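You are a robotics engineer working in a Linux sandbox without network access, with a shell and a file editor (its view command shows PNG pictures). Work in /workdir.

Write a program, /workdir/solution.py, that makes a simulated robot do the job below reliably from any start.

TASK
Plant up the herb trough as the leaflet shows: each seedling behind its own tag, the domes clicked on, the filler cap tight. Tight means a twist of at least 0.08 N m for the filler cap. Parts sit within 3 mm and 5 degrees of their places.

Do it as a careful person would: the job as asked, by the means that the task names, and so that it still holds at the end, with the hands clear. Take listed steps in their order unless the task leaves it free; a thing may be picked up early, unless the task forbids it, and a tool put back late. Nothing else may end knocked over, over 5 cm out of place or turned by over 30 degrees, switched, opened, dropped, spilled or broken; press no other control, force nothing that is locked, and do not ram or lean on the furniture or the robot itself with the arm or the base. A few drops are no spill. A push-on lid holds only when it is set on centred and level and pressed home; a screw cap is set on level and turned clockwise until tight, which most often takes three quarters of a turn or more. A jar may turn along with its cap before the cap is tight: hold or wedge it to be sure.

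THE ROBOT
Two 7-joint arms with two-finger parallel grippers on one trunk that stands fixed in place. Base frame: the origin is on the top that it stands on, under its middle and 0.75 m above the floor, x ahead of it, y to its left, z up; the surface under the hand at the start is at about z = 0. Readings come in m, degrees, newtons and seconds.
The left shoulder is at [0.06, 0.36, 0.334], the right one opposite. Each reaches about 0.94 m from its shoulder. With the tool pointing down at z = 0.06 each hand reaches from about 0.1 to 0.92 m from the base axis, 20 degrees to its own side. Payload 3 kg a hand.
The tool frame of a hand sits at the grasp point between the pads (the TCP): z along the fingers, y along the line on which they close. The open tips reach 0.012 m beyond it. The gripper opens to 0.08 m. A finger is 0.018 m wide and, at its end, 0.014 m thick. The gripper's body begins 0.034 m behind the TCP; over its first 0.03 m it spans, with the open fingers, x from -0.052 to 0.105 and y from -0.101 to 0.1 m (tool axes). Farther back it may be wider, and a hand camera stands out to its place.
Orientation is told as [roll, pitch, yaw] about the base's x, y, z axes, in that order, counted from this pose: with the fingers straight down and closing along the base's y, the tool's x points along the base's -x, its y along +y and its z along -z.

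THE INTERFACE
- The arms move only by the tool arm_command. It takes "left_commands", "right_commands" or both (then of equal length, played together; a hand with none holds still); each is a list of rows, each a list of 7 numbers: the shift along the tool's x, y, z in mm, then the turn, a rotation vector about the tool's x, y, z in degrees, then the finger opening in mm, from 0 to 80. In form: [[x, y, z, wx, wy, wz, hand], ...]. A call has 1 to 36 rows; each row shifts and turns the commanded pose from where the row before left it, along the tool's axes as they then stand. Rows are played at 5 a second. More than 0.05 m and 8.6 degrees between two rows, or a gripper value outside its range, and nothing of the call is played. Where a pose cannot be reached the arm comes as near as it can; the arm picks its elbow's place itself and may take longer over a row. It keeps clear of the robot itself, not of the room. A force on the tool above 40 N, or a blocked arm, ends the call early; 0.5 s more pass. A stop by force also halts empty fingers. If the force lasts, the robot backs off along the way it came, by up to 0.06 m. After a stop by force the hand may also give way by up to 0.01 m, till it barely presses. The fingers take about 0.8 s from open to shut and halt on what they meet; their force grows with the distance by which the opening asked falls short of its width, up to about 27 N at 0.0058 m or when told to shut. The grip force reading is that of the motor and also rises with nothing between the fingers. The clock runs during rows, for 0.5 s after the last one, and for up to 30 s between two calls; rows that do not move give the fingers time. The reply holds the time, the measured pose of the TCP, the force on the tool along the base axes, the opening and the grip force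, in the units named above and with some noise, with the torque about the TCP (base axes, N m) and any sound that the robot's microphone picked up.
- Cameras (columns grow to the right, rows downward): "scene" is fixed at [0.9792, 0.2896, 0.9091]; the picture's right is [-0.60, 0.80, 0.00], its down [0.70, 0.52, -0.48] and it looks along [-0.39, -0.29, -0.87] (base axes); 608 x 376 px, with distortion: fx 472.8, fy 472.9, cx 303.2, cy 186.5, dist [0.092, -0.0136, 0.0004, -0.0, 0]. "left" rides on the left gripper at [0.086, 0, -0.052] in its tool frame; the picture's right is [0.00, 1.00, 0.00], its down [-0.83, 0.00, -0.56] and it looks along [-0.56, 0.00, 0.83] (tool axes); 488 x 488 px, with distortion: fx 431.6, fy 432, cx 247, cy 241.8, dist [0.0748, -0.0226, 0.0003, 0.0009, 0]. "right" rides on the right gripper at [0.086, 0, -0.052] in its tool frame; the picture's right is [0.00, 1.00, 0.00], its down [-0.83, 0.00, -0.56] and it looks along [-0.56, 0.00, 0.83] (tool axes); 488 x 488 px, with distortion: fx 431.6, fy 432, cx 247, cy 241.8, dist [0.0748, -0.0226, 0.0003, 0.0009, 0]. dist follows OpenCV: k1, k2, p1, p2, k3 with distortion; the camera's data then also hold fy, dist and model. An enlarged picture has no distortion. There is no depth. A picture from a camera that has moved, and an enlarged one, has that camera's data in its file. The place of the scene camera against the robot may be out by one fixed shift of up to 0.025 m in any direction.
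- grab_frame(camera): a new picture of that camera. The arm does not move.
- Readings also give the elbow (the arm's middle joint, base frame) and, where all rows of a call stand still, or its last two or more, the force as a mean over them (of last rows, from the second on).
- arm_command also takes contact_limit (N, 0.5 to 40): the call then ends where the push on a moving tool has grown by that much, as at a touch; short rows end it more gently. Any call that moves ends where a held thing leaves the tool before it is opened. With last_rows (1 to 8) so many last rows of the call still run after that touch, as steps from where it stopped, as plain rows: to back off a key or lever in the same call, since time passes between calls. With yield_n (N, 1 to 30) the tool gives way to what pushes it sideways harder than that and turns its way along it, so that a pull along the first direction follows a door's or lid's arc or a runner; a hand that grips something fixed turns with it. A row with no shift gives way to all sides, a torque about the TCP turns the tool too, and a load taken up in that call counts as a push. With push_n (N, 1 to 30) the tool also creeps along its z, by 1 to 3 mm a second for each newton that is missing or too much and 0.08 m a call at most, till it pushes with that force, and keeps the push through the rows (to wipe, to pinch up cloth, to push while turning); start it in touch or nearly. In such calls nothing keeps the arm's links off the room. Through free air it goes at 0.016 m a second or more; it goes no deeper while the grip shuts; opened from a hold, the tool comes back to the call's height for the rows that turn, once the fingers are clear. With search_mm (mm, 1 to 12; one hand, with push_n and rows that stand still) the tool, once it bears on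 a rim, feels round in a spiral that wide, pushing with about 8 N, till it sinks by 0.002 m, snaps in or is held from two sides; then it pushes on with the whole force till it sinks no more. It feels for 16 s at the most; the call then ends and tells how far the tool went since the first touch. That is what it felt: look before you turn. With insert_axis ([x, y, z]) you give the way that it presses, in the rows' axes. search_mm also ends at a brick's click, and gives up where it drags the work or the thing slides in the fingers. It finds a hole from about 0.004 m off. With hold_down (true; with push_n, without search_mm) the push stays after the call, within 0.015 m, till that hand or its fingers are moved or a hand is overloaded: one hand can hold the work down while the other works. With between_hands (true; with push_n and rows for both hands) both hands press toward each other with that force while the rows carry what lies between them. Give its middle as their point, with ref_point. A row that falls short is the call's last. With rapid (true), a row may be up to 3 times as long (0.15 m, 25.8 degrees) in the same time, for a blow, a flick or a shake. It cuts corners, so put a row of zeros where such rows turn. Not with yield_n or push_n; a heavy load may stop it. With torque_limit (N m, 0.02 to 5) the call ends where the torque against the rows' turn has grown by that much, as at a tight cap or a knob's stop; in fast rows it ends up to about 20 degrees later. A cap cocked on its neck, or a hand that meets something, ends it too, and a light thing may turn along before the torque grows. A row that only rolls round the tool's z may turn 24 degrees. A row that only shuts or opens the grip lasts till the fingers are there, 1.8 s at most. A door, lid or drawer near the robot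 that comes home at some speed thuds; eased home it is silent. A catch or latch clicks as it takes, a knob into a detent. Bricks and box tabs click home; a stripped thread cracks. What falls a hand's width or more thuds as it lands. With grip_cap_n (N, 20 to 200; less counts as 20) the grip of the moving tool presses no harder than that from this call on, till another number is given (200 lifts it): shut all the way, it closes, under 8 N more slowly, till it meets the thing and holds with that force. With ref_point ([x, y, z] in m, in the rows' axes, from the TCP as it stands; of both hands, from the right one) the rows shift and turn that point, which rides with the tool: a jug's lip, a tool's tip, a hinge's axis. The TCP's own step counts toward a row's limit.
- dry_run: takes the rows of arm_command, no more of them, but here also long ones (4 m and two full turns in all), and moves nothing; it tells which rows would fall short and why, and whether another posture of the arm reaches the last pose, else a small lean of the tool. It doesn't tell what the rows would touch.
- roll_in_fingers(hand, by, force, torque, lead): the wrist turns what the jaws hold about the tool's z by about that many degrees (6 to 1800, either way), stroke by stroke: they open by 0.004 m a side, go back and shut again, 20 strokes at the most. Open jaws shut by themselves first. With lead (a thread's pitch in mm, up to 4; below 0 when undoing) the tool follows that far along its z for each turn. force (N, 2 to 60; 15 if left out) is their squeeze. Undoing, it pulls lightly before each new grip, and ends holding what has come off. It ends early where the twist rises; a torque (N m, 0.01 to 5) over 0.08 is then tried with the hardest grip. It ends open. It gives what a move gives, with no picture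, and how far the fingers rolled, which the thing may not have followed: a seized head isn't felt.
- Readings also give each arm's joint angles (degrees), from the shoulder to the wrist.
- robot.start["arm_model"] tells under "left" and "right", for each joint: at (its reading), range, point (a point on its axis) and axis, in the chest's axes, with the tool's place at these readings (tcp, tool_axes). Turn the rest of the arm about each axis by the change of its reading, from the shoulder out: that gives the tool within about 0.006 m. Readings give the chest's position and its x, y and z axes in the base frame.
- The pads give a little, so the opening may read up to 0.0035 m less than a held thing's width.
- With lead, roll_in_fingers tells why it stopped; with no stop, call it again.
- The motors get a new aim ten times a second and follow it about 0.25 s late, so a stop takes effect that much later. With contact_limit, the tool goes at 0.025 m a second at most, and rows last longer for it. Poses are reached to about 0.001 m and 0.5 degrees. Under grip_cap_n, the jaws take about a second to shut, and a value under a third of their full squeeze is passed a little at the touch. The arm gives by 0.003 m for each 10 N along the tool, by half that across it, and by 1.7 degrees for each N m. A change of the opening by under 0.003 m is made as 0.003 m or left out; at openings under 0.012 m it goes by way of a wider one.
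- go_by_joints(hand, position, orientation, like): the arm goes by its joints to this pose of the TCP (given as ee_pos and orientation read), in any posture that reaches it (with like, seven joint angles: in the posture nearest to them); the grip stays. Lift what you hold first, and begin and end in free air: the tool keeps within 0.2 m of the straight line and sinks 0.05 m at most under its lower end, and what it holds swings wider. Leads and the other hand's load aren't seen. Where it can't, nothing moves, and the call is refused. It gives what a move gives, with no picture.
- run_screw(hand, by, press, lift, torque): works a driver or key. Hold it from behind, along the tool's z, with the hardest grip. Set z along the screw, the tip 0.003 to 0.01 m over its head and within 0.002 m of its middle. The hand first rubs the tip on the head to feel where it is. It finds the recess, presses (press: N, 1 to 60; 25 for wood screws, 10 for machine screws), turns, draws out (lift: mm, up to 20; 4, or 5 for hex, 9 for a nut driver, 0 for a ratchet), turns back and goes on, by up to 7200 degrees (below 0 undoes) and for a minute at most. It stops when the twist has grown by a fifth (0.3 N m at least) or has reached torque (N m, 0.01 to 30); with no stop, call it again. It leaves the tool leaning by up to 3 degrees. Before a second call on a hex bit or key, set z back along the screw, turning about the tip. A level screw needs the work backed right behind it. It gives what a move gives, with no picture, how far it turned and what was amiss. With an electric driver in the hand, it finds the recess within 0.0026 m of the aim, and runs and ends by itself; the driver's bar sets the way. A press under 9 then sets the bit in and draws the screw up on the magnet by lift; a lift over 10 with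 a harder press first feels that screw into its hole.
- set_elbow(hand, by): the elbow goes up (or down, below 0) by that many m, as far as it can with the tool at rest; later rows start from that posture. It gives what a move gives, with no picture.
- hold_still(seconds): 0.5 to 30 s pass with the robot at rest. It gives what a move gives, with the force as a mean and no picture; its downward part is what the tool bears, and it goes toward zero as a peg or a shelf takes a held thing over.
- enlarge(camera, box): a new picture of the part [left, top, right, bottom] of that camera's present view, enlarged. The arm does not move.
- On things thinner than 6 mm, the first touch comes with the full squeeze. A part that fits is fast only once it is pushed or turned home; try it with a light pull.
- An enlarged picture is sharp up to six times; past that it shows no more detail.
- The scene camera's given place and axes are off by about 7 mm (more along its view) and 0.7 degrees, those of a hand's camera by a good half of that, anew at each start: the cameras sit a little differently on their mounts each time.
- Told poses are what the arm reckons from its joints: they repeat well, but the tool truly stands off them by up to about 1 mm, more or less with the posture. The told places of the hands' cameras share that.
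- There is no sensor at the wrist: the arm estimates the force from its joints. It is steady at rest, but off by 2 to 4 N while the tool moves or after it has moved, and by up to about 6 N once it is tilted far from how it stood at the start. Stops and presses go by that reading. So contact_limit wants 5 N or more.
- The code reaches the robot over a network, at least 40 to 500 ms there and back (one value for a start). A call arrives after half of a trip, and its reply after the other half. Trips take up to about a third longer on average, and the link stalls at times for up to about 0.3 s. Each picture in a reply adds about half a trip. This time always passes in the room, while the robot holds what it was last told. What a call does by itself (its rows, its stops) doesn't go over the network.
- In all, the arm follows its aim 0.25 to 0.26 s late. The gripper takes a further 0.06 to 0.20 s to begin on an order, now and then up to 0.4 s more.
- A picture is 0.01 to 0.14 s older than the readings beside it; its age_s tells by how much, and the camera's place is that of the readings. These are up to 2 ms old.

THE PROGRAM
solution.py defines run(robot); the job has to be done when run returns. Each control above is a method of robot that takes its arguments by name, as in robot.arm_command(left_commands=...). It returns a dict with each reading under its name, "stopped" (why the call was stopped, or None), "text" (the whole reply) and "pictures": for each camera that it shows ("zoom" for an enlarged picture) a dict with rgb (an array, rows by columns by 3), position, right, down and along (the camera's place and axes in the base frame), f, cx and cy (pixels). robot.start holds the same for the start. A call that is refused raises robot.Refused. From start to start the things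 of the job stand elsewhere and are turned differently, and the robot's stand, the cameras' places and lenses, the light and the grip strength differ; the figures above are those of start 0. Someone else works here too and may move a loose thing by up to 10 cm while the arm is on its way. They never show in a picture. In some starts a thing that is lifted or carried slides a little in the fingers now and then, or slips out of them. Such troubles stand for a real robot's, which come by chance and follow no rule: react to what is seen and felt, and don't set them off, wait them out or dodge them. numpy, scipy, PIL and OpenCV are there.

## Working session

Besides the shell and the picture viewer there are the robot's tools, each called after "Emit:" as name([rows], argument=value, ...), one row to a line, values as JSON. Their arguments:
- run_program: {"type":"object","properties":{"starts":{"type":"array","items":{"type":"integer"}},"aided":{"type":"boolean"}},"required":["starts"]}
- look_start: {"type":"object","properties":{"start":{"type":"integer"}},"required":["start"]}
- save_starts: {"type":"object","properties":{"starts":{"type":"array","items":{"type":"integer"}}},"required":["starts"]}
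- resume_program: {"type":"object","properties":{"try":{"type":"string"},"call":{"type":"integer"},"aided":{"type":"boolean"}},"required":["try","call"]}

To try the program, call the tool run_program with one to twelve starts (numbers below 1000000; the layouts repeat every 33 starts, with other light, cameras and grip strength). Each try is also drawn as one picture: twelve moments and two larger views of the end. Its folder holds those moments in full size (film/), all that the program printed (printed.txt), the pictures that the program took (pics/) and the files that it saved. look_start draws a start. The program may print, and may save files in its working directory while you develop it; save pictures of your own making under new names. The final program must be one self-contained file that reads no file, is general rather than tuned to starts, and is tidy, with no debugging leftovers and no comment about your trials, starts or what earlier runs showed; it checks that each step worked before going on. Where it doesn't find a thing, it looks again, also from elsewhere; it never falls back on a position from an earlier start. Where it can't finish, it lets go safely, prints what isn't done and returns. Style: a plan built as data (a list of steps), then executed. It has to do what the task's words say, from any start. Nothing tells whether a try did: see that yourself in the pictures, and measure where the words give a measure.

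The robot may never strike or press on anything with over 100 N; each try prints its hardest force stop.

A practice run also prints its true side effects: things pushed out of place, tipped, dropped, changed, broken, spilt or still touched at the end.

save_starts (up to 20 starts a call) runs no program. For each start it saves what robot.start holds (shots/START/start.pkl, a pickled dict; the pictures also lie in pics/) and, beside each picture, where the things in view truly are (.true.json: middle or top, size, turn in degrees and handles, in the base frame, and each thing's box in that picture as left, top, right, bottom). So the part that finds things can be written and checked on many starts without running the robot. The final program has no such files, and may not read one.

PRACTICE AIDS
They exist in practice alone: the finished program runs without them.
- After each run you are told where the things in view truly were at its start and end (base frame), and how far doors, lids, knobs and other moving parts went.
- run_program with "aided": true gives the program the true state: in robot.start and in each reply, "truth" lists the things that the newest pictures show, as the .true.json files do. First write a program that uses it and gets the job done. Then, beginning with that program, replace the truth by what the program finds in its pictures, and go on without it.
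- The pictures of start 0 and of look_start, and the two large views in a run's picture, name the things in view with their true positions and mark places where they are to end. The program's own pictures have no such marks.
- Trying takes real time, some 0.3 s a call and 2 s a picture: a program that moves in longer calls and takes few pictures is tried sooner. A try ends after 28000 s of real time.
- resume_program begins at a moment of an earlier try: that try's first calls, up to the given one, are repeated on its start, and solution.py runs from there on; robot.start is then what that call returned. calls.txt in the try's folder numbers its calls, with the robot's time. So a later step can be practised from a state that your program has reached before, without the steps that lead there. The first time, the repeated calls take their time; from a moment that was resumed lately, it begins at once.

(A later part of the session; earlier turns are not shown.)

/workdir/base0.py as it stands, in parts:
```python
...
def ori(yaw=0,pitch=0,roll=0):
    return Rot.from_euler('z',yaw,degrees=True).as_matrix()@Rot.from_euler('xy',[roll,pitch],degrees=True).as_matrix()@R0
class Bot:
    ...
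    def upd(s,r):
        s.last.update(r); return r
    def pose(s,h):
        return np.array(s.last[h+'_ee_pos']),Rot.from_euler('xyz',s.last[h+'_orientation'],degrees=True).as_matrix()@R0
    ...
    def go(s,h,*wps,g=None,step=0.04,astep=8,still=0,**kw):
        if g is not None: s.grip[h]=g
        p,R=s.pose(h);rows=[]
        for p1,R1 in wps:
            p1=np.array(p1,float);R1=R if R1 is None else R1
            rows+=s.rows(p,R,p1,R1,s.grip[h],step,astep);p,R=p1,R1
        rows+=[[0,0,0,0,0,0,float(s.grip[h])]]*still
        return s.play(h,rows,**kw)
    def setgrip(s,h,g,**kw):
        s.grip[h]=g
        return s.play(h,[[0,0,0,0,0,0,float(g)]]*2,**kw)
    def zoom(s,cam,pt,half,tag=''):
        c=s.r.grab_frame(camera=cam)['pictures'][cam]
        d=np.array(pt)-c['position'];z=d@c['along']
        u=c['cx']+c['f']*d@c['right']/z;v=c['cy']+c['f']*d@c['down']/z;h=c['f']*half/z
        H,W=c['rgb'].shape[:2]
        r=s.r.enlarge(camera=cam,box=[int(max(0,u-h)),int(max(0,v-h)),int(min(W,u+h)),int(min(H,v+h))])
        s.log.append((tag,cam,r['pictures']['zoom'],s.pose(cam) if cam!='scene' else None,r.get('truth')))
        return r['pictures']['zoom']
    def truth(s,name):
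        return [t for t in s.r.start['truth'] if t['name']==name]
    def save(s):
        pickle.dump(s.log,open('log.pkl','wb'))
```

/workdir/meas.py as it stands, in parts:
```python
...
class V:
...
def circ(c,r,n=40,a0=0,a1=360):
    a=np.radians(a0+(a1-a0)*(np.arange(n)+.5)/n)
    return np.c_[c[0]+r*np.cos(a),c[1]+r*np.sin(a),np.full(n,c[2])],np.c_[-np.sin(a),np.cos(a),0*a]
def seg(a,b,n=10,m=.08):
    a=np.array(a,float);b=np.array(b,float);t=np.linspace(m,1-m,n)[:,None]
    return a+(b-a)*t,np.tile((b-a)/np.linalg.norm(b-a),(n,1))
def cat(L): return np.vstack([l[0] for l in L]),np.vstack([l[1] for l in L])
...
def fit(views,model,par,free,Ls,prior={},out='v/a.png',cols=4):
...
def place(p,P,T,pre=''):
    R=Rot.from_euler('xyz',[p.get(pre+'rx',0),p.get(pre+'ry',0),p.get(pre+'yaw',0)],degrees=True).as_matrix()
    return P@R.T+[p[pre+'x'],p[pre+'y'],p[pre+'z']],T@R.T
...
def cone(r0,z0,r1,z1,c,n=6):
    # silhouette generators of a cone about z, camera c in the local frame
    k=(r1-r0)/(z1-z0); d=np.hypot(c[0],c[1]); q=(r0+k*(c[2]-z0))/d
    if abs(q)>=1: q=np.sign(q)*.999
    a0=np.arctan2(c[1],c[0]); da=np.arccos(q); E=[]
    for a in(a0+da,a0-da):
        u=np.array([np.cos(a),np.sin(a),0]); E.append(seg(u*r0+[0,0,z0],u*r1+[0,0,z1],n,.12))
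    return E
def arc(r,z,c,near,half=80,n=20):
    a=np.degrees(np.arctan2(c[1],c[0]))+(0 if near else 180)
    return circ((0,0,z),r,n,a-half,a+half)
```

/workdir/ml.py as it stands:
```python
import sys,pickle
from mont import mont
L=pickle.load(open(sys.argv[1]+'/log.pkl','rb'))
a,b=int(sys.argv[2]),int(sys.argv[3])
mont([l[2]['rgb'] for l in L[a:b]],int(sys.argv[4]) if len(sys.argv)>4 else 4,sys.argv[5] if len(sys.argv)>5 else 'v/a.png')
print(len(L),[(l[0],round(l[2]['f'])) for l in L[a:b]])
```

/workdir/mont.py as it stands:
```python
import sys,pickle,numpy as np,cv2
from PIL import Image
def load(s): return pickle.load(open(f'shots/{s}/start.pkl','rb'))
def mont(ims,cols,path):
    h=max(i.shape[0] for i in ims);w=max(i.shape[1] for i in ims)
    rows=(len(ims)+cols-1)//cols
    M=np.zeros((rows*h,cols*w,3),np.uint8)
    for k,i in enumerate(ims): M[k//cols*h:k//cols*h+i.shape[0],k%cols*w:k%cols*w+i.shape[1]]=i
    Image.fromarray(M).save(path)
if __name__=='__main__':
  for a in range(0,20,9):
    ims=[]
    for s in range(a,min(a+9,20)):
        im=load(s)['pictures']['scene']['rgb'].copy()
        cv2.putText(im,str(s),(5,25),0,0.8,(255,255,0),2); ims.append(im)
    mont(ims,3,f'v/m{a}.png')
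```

View /workdir/v/a.png

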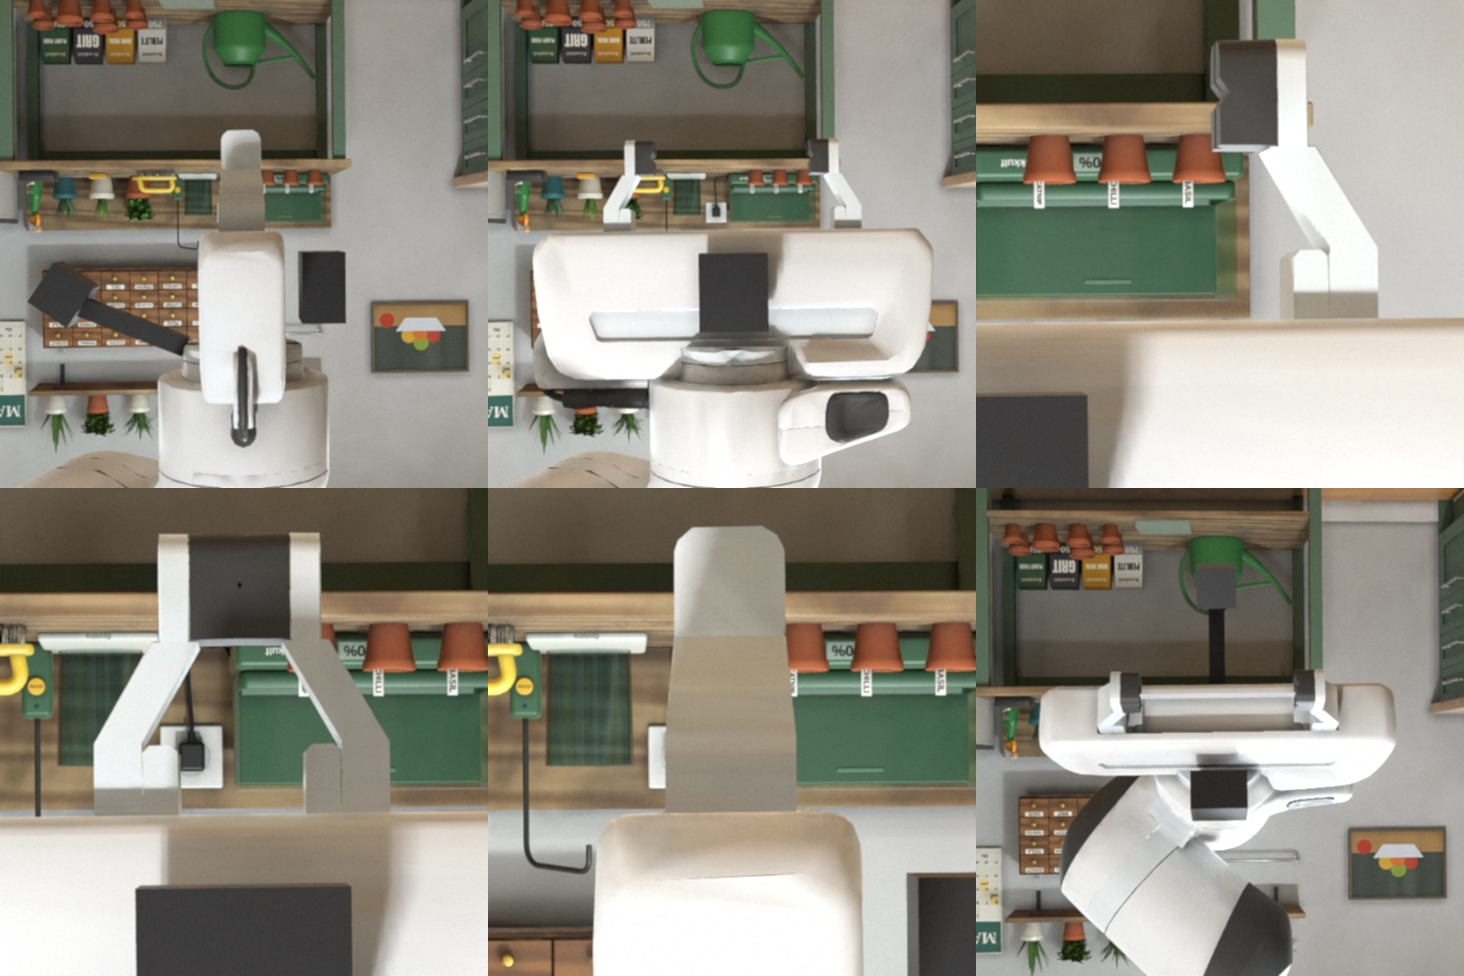

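View /workdir/v/b.png

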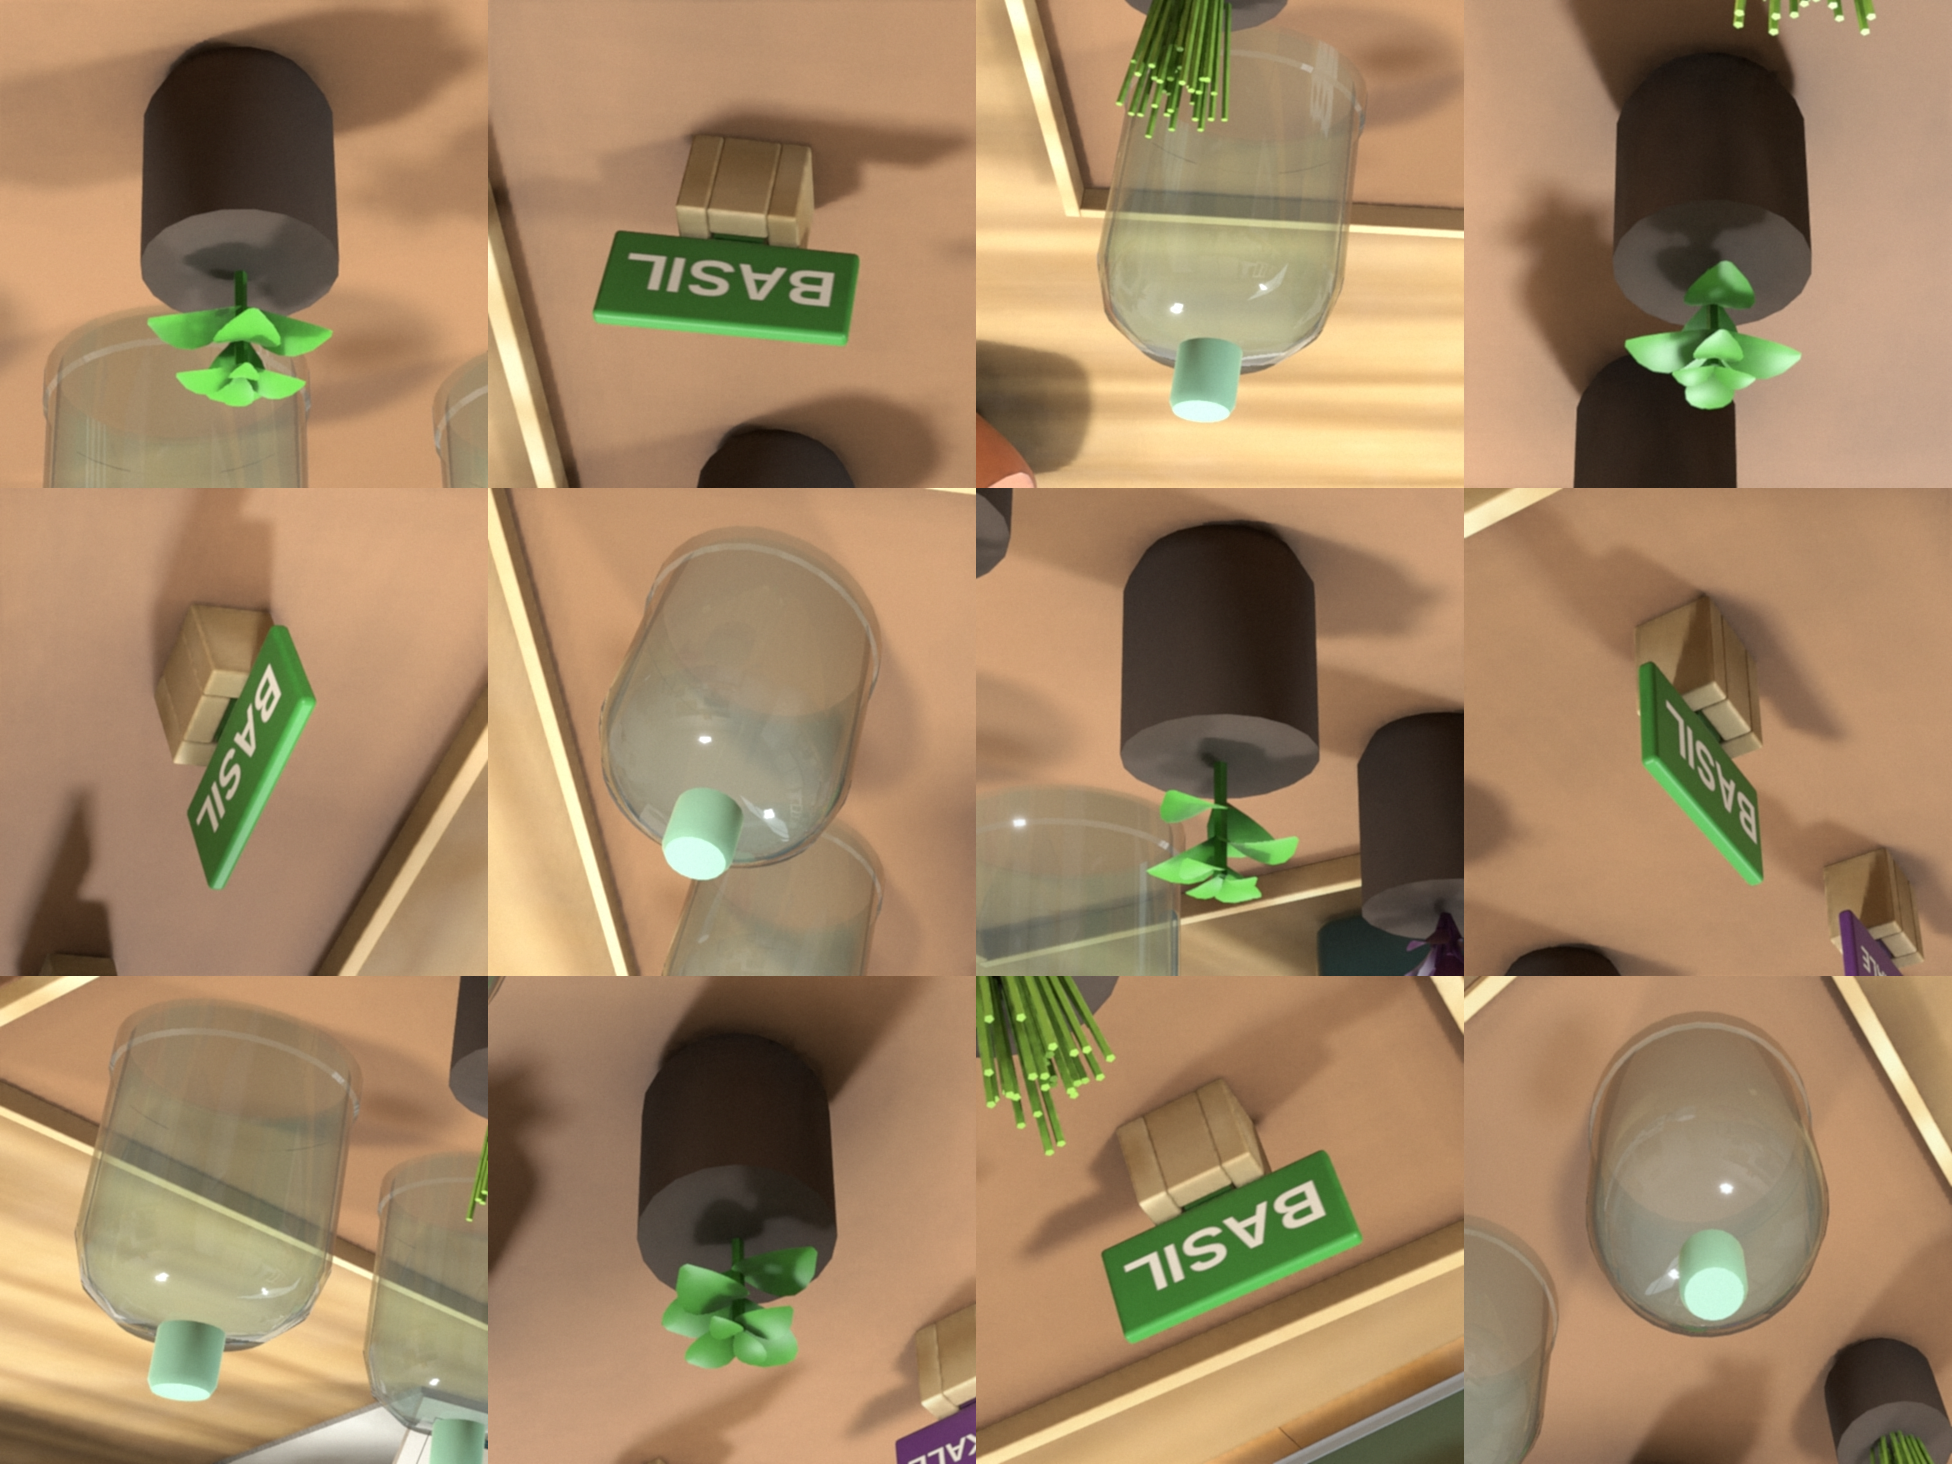

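```bash
cd /workdir; cat > m3.py <<'E'
from meas import *
from PIL import Image
L=pickle.load(open('runs/006_start3/log.pkl','rb'))[6:]
views=[V(l[2]) for l in L]
def m0(p,k,cam,full=0):
    t='std'[k%3]; c=cam-[p[t+'x'],p[t+'y'],p[t+'z']]; top=k<3
    if t=='s':
        E=[circ((0,0,p['sh']),p['sr'],32)]
        if not top:
            E+=cone(p['sr'],p['sh']-22,p['sr'],p['sh'],c)
            if full: E+=cone(p['sr0'],0,p['sr'],p['sc'],c)+[arc(p['sr0'],0,c,1,50,10)]
    if t=='d':
        E=[circ((0,0,83),p['kr'],24)]
        if not top: E+=cone(p['kr2'],71,p['kr2'],82,c)+[arc(p['kr2'],p['kb'],c,1,60,10)]
        if full and not top: E+=cone(p['dr'],12,p['dr'],48,c)+[arc(p['dr2'],0,c,1,70,16),arc(p['dr2'],p['db'],c,1,70,16)]
    if t=='t':
        R=Rot.from_euler('z',p['tyaw'],degrees=True).as_matrix(); c=c@R; s=np.sign(c[1])*p['tt']; w=p['tw']
        E=[seg((-w,-s,38),(w,-s,38),14),seg((-w,s,p['tb']),(w,s,p['tb']),14)]
        for e in(-w,w):
            y=s if (c[0]-e)*e<0 else -s
            E.append(seg((e,y,p['tb']),(e,y,38),8,.15))
    return place(p,*cat(E),t)
par=dict(sx=523,sy=258,sz=5,sh=38,sr=16.3,tx=615,ty=331,tz=6,tyaw=82,tw=20,tt=1.3,tb=22,dx=442,dy=356,dz=5,kr=6,kr2=6.8,kb=70,**{'c%d'%i:0 for i in range(6)})
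pr={'c%d'%i:(0,.5 if i<3 else 4) for i in range(6)}
par=fit(views,m0,par,list(pr),[5,4,3],pr)
par=fit(views,m0,par,list(pr)+['sx','sy','sh','tx','ty','tyaw','tb','dx','dy','kb','dz','tz'],[3,2,1.5],pr)
par=fit(views,m0,par,[k for k in par if k not in('sz',)],[1.2,1,.7],pr)
par.update(sr0=12.5,sc=9,dr=27,dr2=29,db=8)
par=fit(views,lambda p,k,c:m0(p,k,c,1),par,['sr0','sc','dr','dr2','db'],[2,1.2,1,.7],cols=5)
im=Image.open('v/a.png');im.resize((im.width*3//4,im.height*3//4)).save('v/a.png')
E
python m3.py
```

```text
0 32 med mm 0.77; 1 44 med mm 0.238; 2 24 med mm 0.234; 3 44 med mm 0.65; 4 44 med mm 1.002; 5 46 med mm 0.282; 6 43 med mm 0.631; 7 44 med mm 0.595; 8 46 med mm 0.33; 9 44 med mm 0.329; 10 44 med mm 1.298; 11 46 med mm 0.437; 12 42 med mm 0.534; 13 44 med mm 0.384; 14 46 med mm 0.237; 
{'sx': 523.0, 'sy': 258.0, 'sz': 5.0, 'sh': 38.0, 'sr': 16.3, 'tx': 615.0, 'ty': 331.0, 'tz': 6.0, 'tyaw': 82.0, 'tw': 20.0, 'tt': 1.3, 'tb': 22.0, 'dx': 442.0, 'dy': 356.0, 'dz': 5.0, 'kr': 6.0, 'kr2': 6.8, 'kb': 70.0, 'c0': -0.04, 'c1': 0.17, 'c2': 0.4, 'c3': -0.71, 'c4': 1.51, 'c5': -7.42}
0 32 med mm 0.069; 1 44 med mm 0.132; 2 24 med mm 0.072; 3 42 med mm 0.06; 4 43 med mm 0.187; 5 46 med mm 0.044; 6 43 med mm 0.095; 7 43 med mm 0.182; 8 46 med mm 0.069; 9 44 med mm 0.146; 10 44 med mm 0.168; 11 46 med mm 0.115; 12 42 med mm 0.163; 13 44 med mm 0.055; 14 46 med mm 0.073; 
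{'sx': 523.52, 'sy': 258.5, 'sz': 5.0, 'sh': 37.09, 'sr': 16.3, 'tx': 614.58, 'ty': 329.72, 'tz': 5.54, 'tyaw': 81.13, 'tw': 20.0, 'tt': 1.3, 'tb': 24.14, 'dx': 442.93, 'dy': 356.19, 'dz': 4.47, 'kr': 6.0, 'kr2': 6.8, 'kb': 69.01, 'c0': -0.16, 'c1': -0.09, 'c2': 0.75, 'c3': 0.83, 'c4': 0.37, 'c5': -5.5}
0 32 med mm 0.062; 1 44 med mm 0.058; 2 24 med mm 0.051; 3 42 med mm 0.042; 4 41 med mm 0.078; 5 46 med mm 0.062; 6 43 med mm 0.067; 7 42 med mm 0.135; 8 46 med mm 0.063; 9 43 med mm 0.134; 10 42 med mm 0.051; 11 46 med mm 0.114; 12 40 med mm 0.105; 13 41 med mm 0.023; 14 46 med mm 0.041; 
{'sx': 523.49, 'sy': 258.5, 'sz': 5.0, 'sh': 37.05, 'sr': 16.53, 'tx': 615.6, 'ty': 330.7, 'tz': 5.6, 'tyaw': 81.31, 'tw': 19.8, 'tt': 1.23, 'tb': 23.74, 'dx': 442.08, 'dy': 357.19, 'dz': 4.93, 'kr': 6.07, 'kr2': 6.99, 'kb': 68.93, 'c0': -0.17, 'c1': -0.09, 'c2': 0.75, 'c3': 0.82, 'c4': 0.3, 'c5': -8.92}
0 32 med mm 0.062; 1 44 med mm 0.058; 2 24 med mm 0.05; 3 62 med mm 0.043; 4 41 med mm 0.08; 5 83 med mm 0.077; 6 65 med mm 0.068; 7 42 med mm 0.136; 8 90 med mm 0.081; 9 64 med mm 0.167; 10 42 med mm 0.053; 11 90 med mm 0.104; 12 57 med mm 0.109; 13 41 med mm 0.023; 14 90 med mm 0.039; 
{'sx': 523.49, 'sy': 258.5, 'sz': 5.0, 'sh': 37.05, 'sr': 16.53, 'tx': 615.6, 'ty': 330.7, 'tz': 5.6, 'tyaw': 81.31, 'tw': 19.8, 'tt': 1.23, 'tb': 23.74, 'dx': 442.08, 'dy': 357.19, 'dz': 4.93, 'kr': 6.07, 'kr2': 6.99, 'kb': 68.93, 'c0': -0.17, 'c1': -0.09, 'c2': 0.75, 'c3': 0.82, 'c4': 0.3, 'c5': -8.92, 'sr0': 13.57, 'sc': 5.92, 'dr': 27.38, 'dr2': 28.5, 'db': 7.92}
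```

View /workdir/v/a.png

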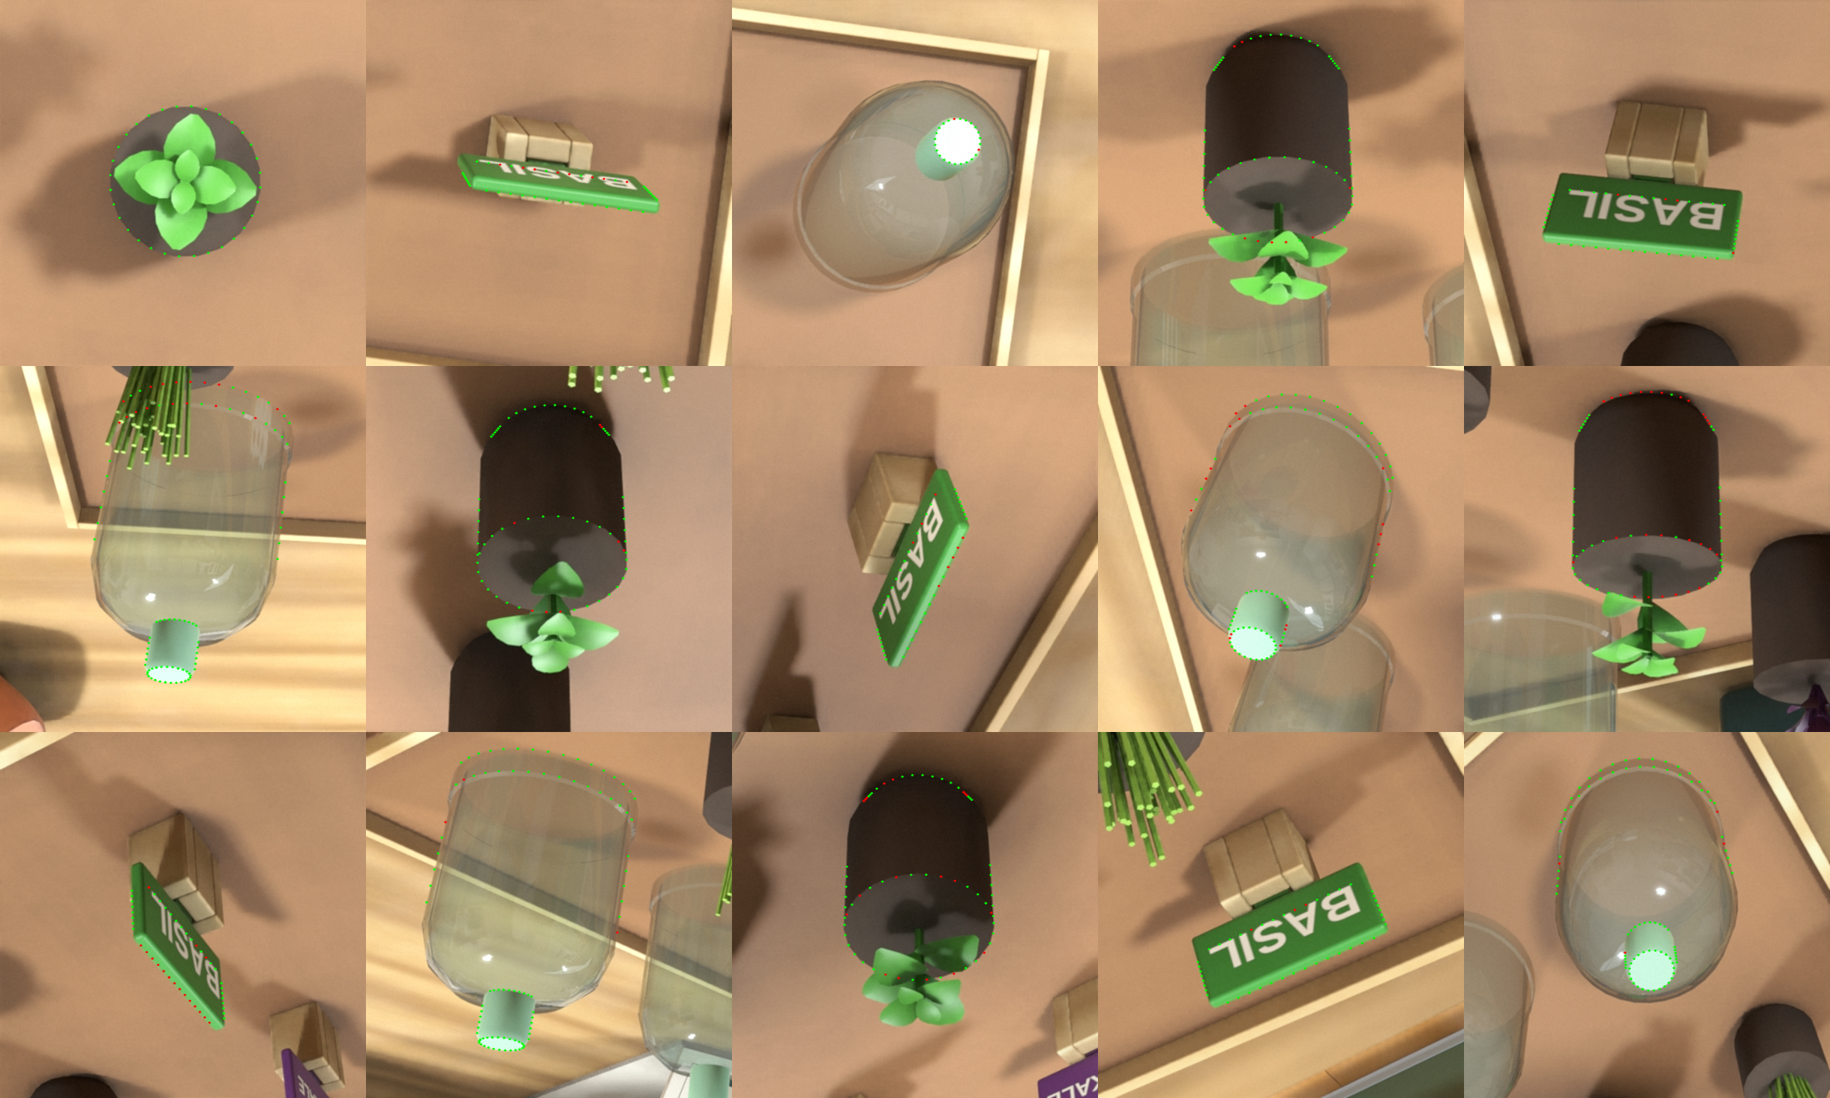

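```bash
cd /workdir; cat >> base0.py <<'E'
    def snap(s,cam,tag=''):
        r=s.r.grab_frame(camera=cam)
        s.log.append((tag,cam,r['pictures'][cam],s.pose(cam) if cam!='scene' else None,r.get('truth')))
        return r
    def call(s,name,**kw):
        r=s.upd(getattr(s.r,name)(**kw));h=kw.get('hand','right')
        print(name,r[h+'_ee_pos'],r[h+'_orientation'],r[h+'_contact_force'],r[h+'_moment'],r[h+'_grip_width'],r['stopped'],[l for l in r['text'].split('\n') if not l.startswith(('left','right_','right j','chest'))])
        return r
def at(c,yaw,X,Y,z):
    a=np.radians(yaw);return np.array([c[0]+(X*np.cos(a)-Y*np.sin(a))/1000,c[1]+(X*np.sin(a)+Y*np.cos(a))/1000,z/1000])
def up(p,d): return np.array(p)+[0,0,d/1000]
def zz(p,z): return np.array([p[0],p[1],z/1000])
E
sed -i 's/,\[k for k in r if not(k.startswith.*round(time.time()-t,1))/,[l for l in r["text"].split("\\n") if not l.startswith(("left_","right_","right j","left j","chest","time"))])/' base0.py
cat base0.py > solution.py; cat >> solution.py <<'E'
def run(robot):
  b=Bot(robot);h='right'
  try:
    d=b.truth('pot deck')[0];t=b.truth('herb trough')[0];tc,ty=t['centre'],t['yaw']
    g=at(d['centre'],-176.6,15,8,32)
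    b.go(h,(zz(g,130),ori(93.4)),g=30,still=2);b.snap(h,'deck hover')
    b.go(h,(g,None),step=.02,still=1);b.setgrip(h,0);b.snap(h,'deck grip')
    b.go(h,(zz(g,110),None),step=.02,still=1);b.snap(h,'deck lift')
    q=at(tc,ty,15,8,76)
    b.go(h,(zz(q,110),ori(ty-90)),step=.03,still=2);b.snap(h,'deck over')
    b.go(h,(zz(q,86),ori(ty-90)),step=.02,still=2);b.snap(h,'deck near')
    b.go(h,(zz(q,66),None),step=.002,contact_limit=7);b.snap(h,'deck in')
    b.setgrip(h,25);b.go(h,(zz(q,200),None),still=1);print(b.snap(h,'deck done')['truth'])
    c=b.truth('filler cap')[0]['centre']
    b.go(h,(zz(c,110),ori(90)),g=45,still=2);b.snap(h,'cap hover')
    b.go(h,(zz(c,24),None),step=.02,still=1);b.setgrip(h,0)
    b.go(h,(zz(c,115),None),step=.02,still=1);b.snap(h,'cap lift')
    q=at(tc,ty,108,8,76)
    b.go(h,(zz(q,115),ori(ty-90)),step=.03,still=2);b.snap(h,'cap over')
    b.go(h,(zz(q,98),ori(ty-90)),step=.02,still=2);b.snap(h,'cap near')
    b.go(h,(zz(q,78),None),step=.002,contact_limit=6);b.snap(h,'cap on')
    b.call('roll_in_fingers',hand=h,by=720,torque=0.15,lead=3)
    b.grip[h]=45
    b.go(h,(zz(q,200),None),still=1);print(b.snap(h,'cap done')['truth'])
    b.zoom('scene',tc,0.12)
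  finally: b.save()
E
```

```text
(no output)
```

Emit:
run_program(starts=[3], aided=true)

```text
start 3: the program ran to its end; ended at 90 s after 33 calls; force stops 0; side effects: none; picture: runs/007_start3/film.png
truly, at the start (base frame, m): herb trough middle [0.456, -0.047, 0.031], turned 84.0 degrees; pot deck middle [0.484, -0.424, 0.025], turned -177.0 degrees; wick pot middle [0.574, -0.235, 0.032], turned 152.0 degrees; basil seedling middle [0.523, 0.258, 0.036], turned 82.0 degrees; basil tag middle [0.615, 0.331, 0.025], turned 82.0 degrees; wick pot middle [0.478, -0.318, 0.032], turned 93.0 degrees; chive seedling middle [0.536, 0.343, 0.038], turned 82.0 degrees; chive tag middle [0.59, 0.163, 0.025], turned 82.0 degrees; wick pot middle [0.384, -0.311, 0.032], turned -94.0 degrees; red kale seedling middle [0.511, 0.174, 0.035], turned 82.0 degrees; red kale tag middle [0.602, 0.247, 0.025], turned 82.0 degrees; filler cap middle [0.459, -0.249, 0.013], turned 128.0 degrees; clear dome middle [0.417, 0.188, 0.047], turned 82.0 degrees; clear dome middle [0.429, 0.272, 0.047], turned 82.0 degrees; clear dome middle [0.442, 0.356, 0.047], turned 82.0 degrees; parts tray middle [0.513, 0.26, 0.012], turned 82.0 degrees
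truly, at the end (base frame, m): herb trough middle [0.456, -0.047, 0.031], turned 84.0 degrees; pot deck middle [0.457, -0.048, 0.067], turned 84.0 degrees; wick pot middle [0.574, -0.235, 0.032], turned 152.0 degrees; basil seedling middle [0.523, 0.258, 0.036], turned 82.0 degrees; basil tag middle [0.615, 0.331, 0.025], turned 82.0 degrees; wick pot middle [0.478, -0.318, 0.032], turned 93.0 degrees; chive seedling middle [0.536, 0.343, 0.038], turned 82.0 degrees; chive tag middle [0.59, 0.163, 0.025], turned 82.0 degrees; wick pot middle [0.384, -0.311, 0.032], turned -94.0 degrees; red kale seedling middle [0.511, 0.174, 0.035], turned 82.0 degrees; red kale tag middle [0.602, 0.247, 0.025], turned 82.0 degrees; filler cap middle [0.459, 0.06, 0.069], turned -147.0 degrees; clear dome middle [0.417, 0.188, 0.047], turned 82.0 degrees; clear dome middle [0.429, 0.272, 0.047], turned 82.0 degrees; clear dome middle [0.442, 0.356, 0.047], turned 82.0 degrees; parts tray middle [0.513, 0.26, 0.012], turned 82.0 degrees
gers rolled: 527.0', 'strokes: 5', 'stopped: the twist at the wrist rose to the torque asked for']
right t 89.0 pos [0.4592, 0.0608, 0.2005] [0.3, 0.0, 43.7] F [2.2, -0.6, 0.2] M [0.04, 0.25, -0.11] g 0.0448 0.1 stop None []
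[{'name': 'herb trough', 'centre': [0.456, -0.047, 0.031], 'size': [0.276, 0.108, 0.062], 'yaw': 84.0, 'tilt': 0, 'foot_top_z': [0.0, 0.062]}, {'name': 'pot deck', 'centre': [0.457, -0.048, 0.067], 'size': [0.264, 0.096, 0.022], 'yaw': 84.0, 'tilt': 0, 'foot_top_z': [0.056, 0.078]}, {'name': 'wick pot', 'centre': [0.574, -0.235, 0.032], 'size': [0.057, 0.057, 0.053], 'yaw': 152.0, 'tilt': 0, 'foot_top_z': [0.005, 0.058]}, {'name': 'basil seedling', 'centre': [0.523, 0.258, 0.036], 'size': [0.033, 0.033, 0.062], 'yaw': 82.0, 'tilt': 0, 'foot_top_z': [0.005, 0.067]}, {'name': 'basil tag', 'centre': [0.615, 0.331, 0.025], 'size': [0.04, 0.003, 0.038], 'yaw': 82.0, 'tilt': 0, 'foot_top_z': [0.006, 0.044]}, {'name': 'wick pot', 'centre': [0.478, -0.318, 0.032], 'size': [0.057, 0.057, 0.053], 'yaw': 93.0, 'tilt': 0, 'foot_top_z': [0.005, 0.058]}, {'name': 'chive seedling', 'centre': [0.536, 0.343, 0.038], 'size': [0.033, 0.033, 0.066], 'yaw': 82.0, 'tilt': 0, 'foot_top_z': [0.005, 0.071]}, {'name': 'chive tag', 'centre': [0.59, 0.163, 0.025], 'size': [0.04, 0.003, 0.038], 'yaw': 82.0, 'tilt': 0, 'foot_top_z': [0.006, 0.044]}, {'name': 'wick pot', 'centre': [0.384, -0.311, 0.032], 'size': [0.057, 0.057, 0.053], 'yaw': -94.0, 'tilt': 0, 'foot_top_z': [0.005, 0.058]}, {'name': 'red kale seedling', 'centre': [0.511, 0.174, 0.035], 'size': [0.033, 0.033, 0.06], 'yaw': 82.0, 'tilt': 0, 'foot_top_z': [0.005, 0.065]}, {'name': 'red kale tag', 'centre': [0.602, 0.247, 0.025], 'size': [0.04, 0.003, 0.038], 'yaw': 82.0, 'tilt': 0, 'foot_top_z': [0.006, 0.044]}, {'name': 'filler cap', 'centre': [0.459, 0.06, 0.069], 'size': [0.03, 0.03, 0.016], 'yaw': -147.0, 'tilt': 0, 'foot_top_z': [0.061, 0.077]}, {'name': 'clear dome', 'centre': [0.417, 0.188, 0.047], 'size': [0.058, 0.058, 0.083], 'yaw':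 82.0, 'tilt': 0, 'foot_top_z': [0.005, 0.088]}, {'name': 'clear dome', 'centre': [0.429, 0.272, 0.047], 'size': [0.058, 0.058, 0.083], 'yaw': 82.0, 'tilt': 0, 'foot_top_z': [0.005, 0.088]}, {'name': 'clear dome', 'centre': [0.442, 0.356, 0.047], 'size': [0.058, 0.058, 0.083], 'yaw': 82.0, 'tilt': 0, 'foot_top_z': [0.005, 0.088]}, {'name': 'parts tray', 'centre': [0.513, 0.26, 0.012], 'size': [0.27, 0.29, 0.024], 'yaw': 82.0, 'tilt': 0, 'foot_top_z': [0.0, 0.024]}]
```

```bash
cd /workdir; cut -c1-420 runs/007_start3/printed.txt; python ml.py runs/007_start3 0 16 5
```

```text
right t 3.5 pos [0.469, -0.4329, 0.1306] [0.2, 0.3, 93.4] F [1.4, 1.9, -0.3] M [-0.21, 0.24, 0.08] g 0.0299 0.0 stop None []
right t 5.7 pos [0.4696, -0.4327, 0.032] [0.2, 0.2, 93.3] F [-0.5, -0.1, 0.1] M [-0.01, 0.06, 0.0] g 0.0299 0.0 stop None []
right t 7.3 pos [0.4696, -0.4326, 0.0322] [0.1, 0.2, 93.4] F [-0.7, 0.3, 0.3] M [-0.1, 0.06, -0.01] g 0.0047 34.0 stop None []
right t 9.3 pos [0.4694, -0.4326, 0.1103] [0.2, 0.3, 93.3] F [-0.3, -0.8, -2.4] M [0.02, -0.03, -0.07] g 0.0047 33.9 stop None []
right t 13.6 pos [0.4487, -0.0314, 0.1116] [0.5, 0.0, -5.6] F [1.7, -0.3, -2.5] M [-0.15, 0.2, 0.11] g 0.0047 33.5 stop None []
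right t 15.4 pos [0.4502, -0.0313, 0.0855] [0.0, 0.0, -6.1] F [-0.6, 0.2, -2.0] M [0.02, -0.02, 0.09] g 0.0047 34.1 stop None []
right t 18.1 pos [0.45, -0.0313, 0.0744] [0.0, 0.0, -6.2] F [1.7, 0.8, 0.8] M [-0.02, 0.16, 0.15] g 0.0047 33.5 stop stopped in row 8 (right hand): the force on the tool changed by as much as was asked; the commanded pose now lies on the row's line, as far along as the tool got ["stopped in row 8 (right hand): the force on the tool changed by as much as was asked; the commanded pose now lies on the row's line, as far
right t 19.7 pos [0.45, -0.0313, 0.0744] [-0.1, 0.0, -6.2] F [1.2, 1.1, 0.7] M [-0.08, 0.13, 0.03] g 0.0247 0.1 stop None []
right t 21.4 pos [0.4485, -0.0313, 0.2004] [0.0, 0.0, -6.2] F [-0.6, -0.3, -1.5] M [-0.01, -0.01, -0.01] g 0.0247 0.1 stop None []
[{'name': 'herb trough', 'centre': [0.456, -0.047, 0.031], 'size': [0.276, 0.108, 0.062], 'yaw': 84.0, 'tilt': 0, 'foot_top_z': [0.0, 0.062]}, {'name': 'pot deck', 'centre': [0.455, -0.047, 0.067], 'size': [0.264, 0.096, 0.022], 'yaw': 84.0, 'tilt': 0, 'foot_top_z': [0.056, 0.078]}, {'name': 'wick pot', 'centre': [0.574, -0.235, 0.032], 'size': [0.057, 0.057, 0.053], 'yaw': 152.0, 'tilt': 0, 'foot_top_z': [0.005, 0.0
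right t 25.5 pos [0.4594, -0.2497, 0.1092] [0.0, 0.0, 89.8] F [-0.2, 0.0, 0.8] M [-0.03, 0.0, 0.2] g 0.0446 0.0 stop None []
right t 27.7 pos [0.4588, -0.2496, 0.025] [0.0, 0.0, 89.7] F [0.9, 0.0, 0.0] M [-0.08, 0.07, 0.1] g 0.0446 0.1 stop None []
right t 29.2 pos [0.4588, -0.2495, 0.0251] [0.0, 0.0, 89.7] F [1.0, 0.4, 0.2] M [-0.1, 0.08, 0.09] g 0.0286 34.3 stop None []
right t 31.2 pos [0.4592, -0.2489, 0.1148] [0.0, 0.0, 89.7] F [-0.2, -0.6, -1.4] M [0.02, 0.0, 0.0] g 0.0286 33.9 stop None []
right t 35.0 pos [0.4574, 0.0619, 0.1138] [-0.1, -0.2, -5.6] F [-0.3, 0.3, 0.0] M [-0.03, -0.03, 0.09] g 0.0286 34.3 stop None []
right t 36.7 pos [0.4594, 0.0614, 0.0983] [-0.2, 0.2, -6.1] F [-0.1, -0.5, 1.2] M [0.01, 0.01, 0.09] g 0.0286 33.9 stop None []
right t 39.6 pos [0.4599, 0.0615, 0.0857] [-0.1, 0.2, -6.1] F [-0.1, -0.8, 1.7] M [0.11, 0.03, 0.13] g 0.0286 33.9 stop stopped in row 9 (right hand): the force on the tool changed by as much as was asked; the commanded pose now lies on the row's line, as far along as the tool got ["stopped in row 9 (right hand): the force on the tool changed by as much as was asked; the commanded pose now lies on the row's line, as 
roll_in_fingers [0.4603, 0.06, 0.0812] [0.3, 0.1, 43.8] [0.8, -1.4, -0.2] [0.09, 0.15, 0.09] 0.0448 the twist at the wrist rose to the torque asked for ['time: 87.4', 'fingers rolled: 527.0', 'strokes: 5', 'stopped: the twist at the wrist rose to the torque asked for']
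right t 89.0 pos [0.4592, 0.0608, 0.2005] [0.3, 0.0, 43.7] F [2.2, -0.6, 0.2] M [0.04, 0.25, -0.11] g 0.0448 0.1 stop None []
[{'name': 'herb trough', 'centre': [0.456, -0.047, 0.031], 'size': [0.276, 0.108, 0.062], 'yaw': 84.0, 'tilt': 0, 'foot_top_z': [0.0, 0.062]}, {'name': 'pot deck', 'centre': [0.457, -0.048, 0.067], 'size': [0.264, 0.096, 0.022], 'yaw': 84.0, 'tilt': 0, 'foot_top_z': [0.056, 0.078]}, {'name': 'wick pot', 'centre': [0.574, -0.235, 0.032], 'size': [0.057, 0.057, 0.053], 'yaw': 152.0, 'tilt': 0, 'foot_top_z': [0.005, 0.0
14 [('deck hover', 432), ('deck grip', 432), ('deck lift', 432), ('deck over', 432), ('deck near', 432), ('deck in', 432), ('deck done', 432), ('cap hover', 432), ('cap lift', 432), ('cap over', 432), ('cap near', 432), ('cap on', 432), ('cap done', 432), ('', 2275)]
```

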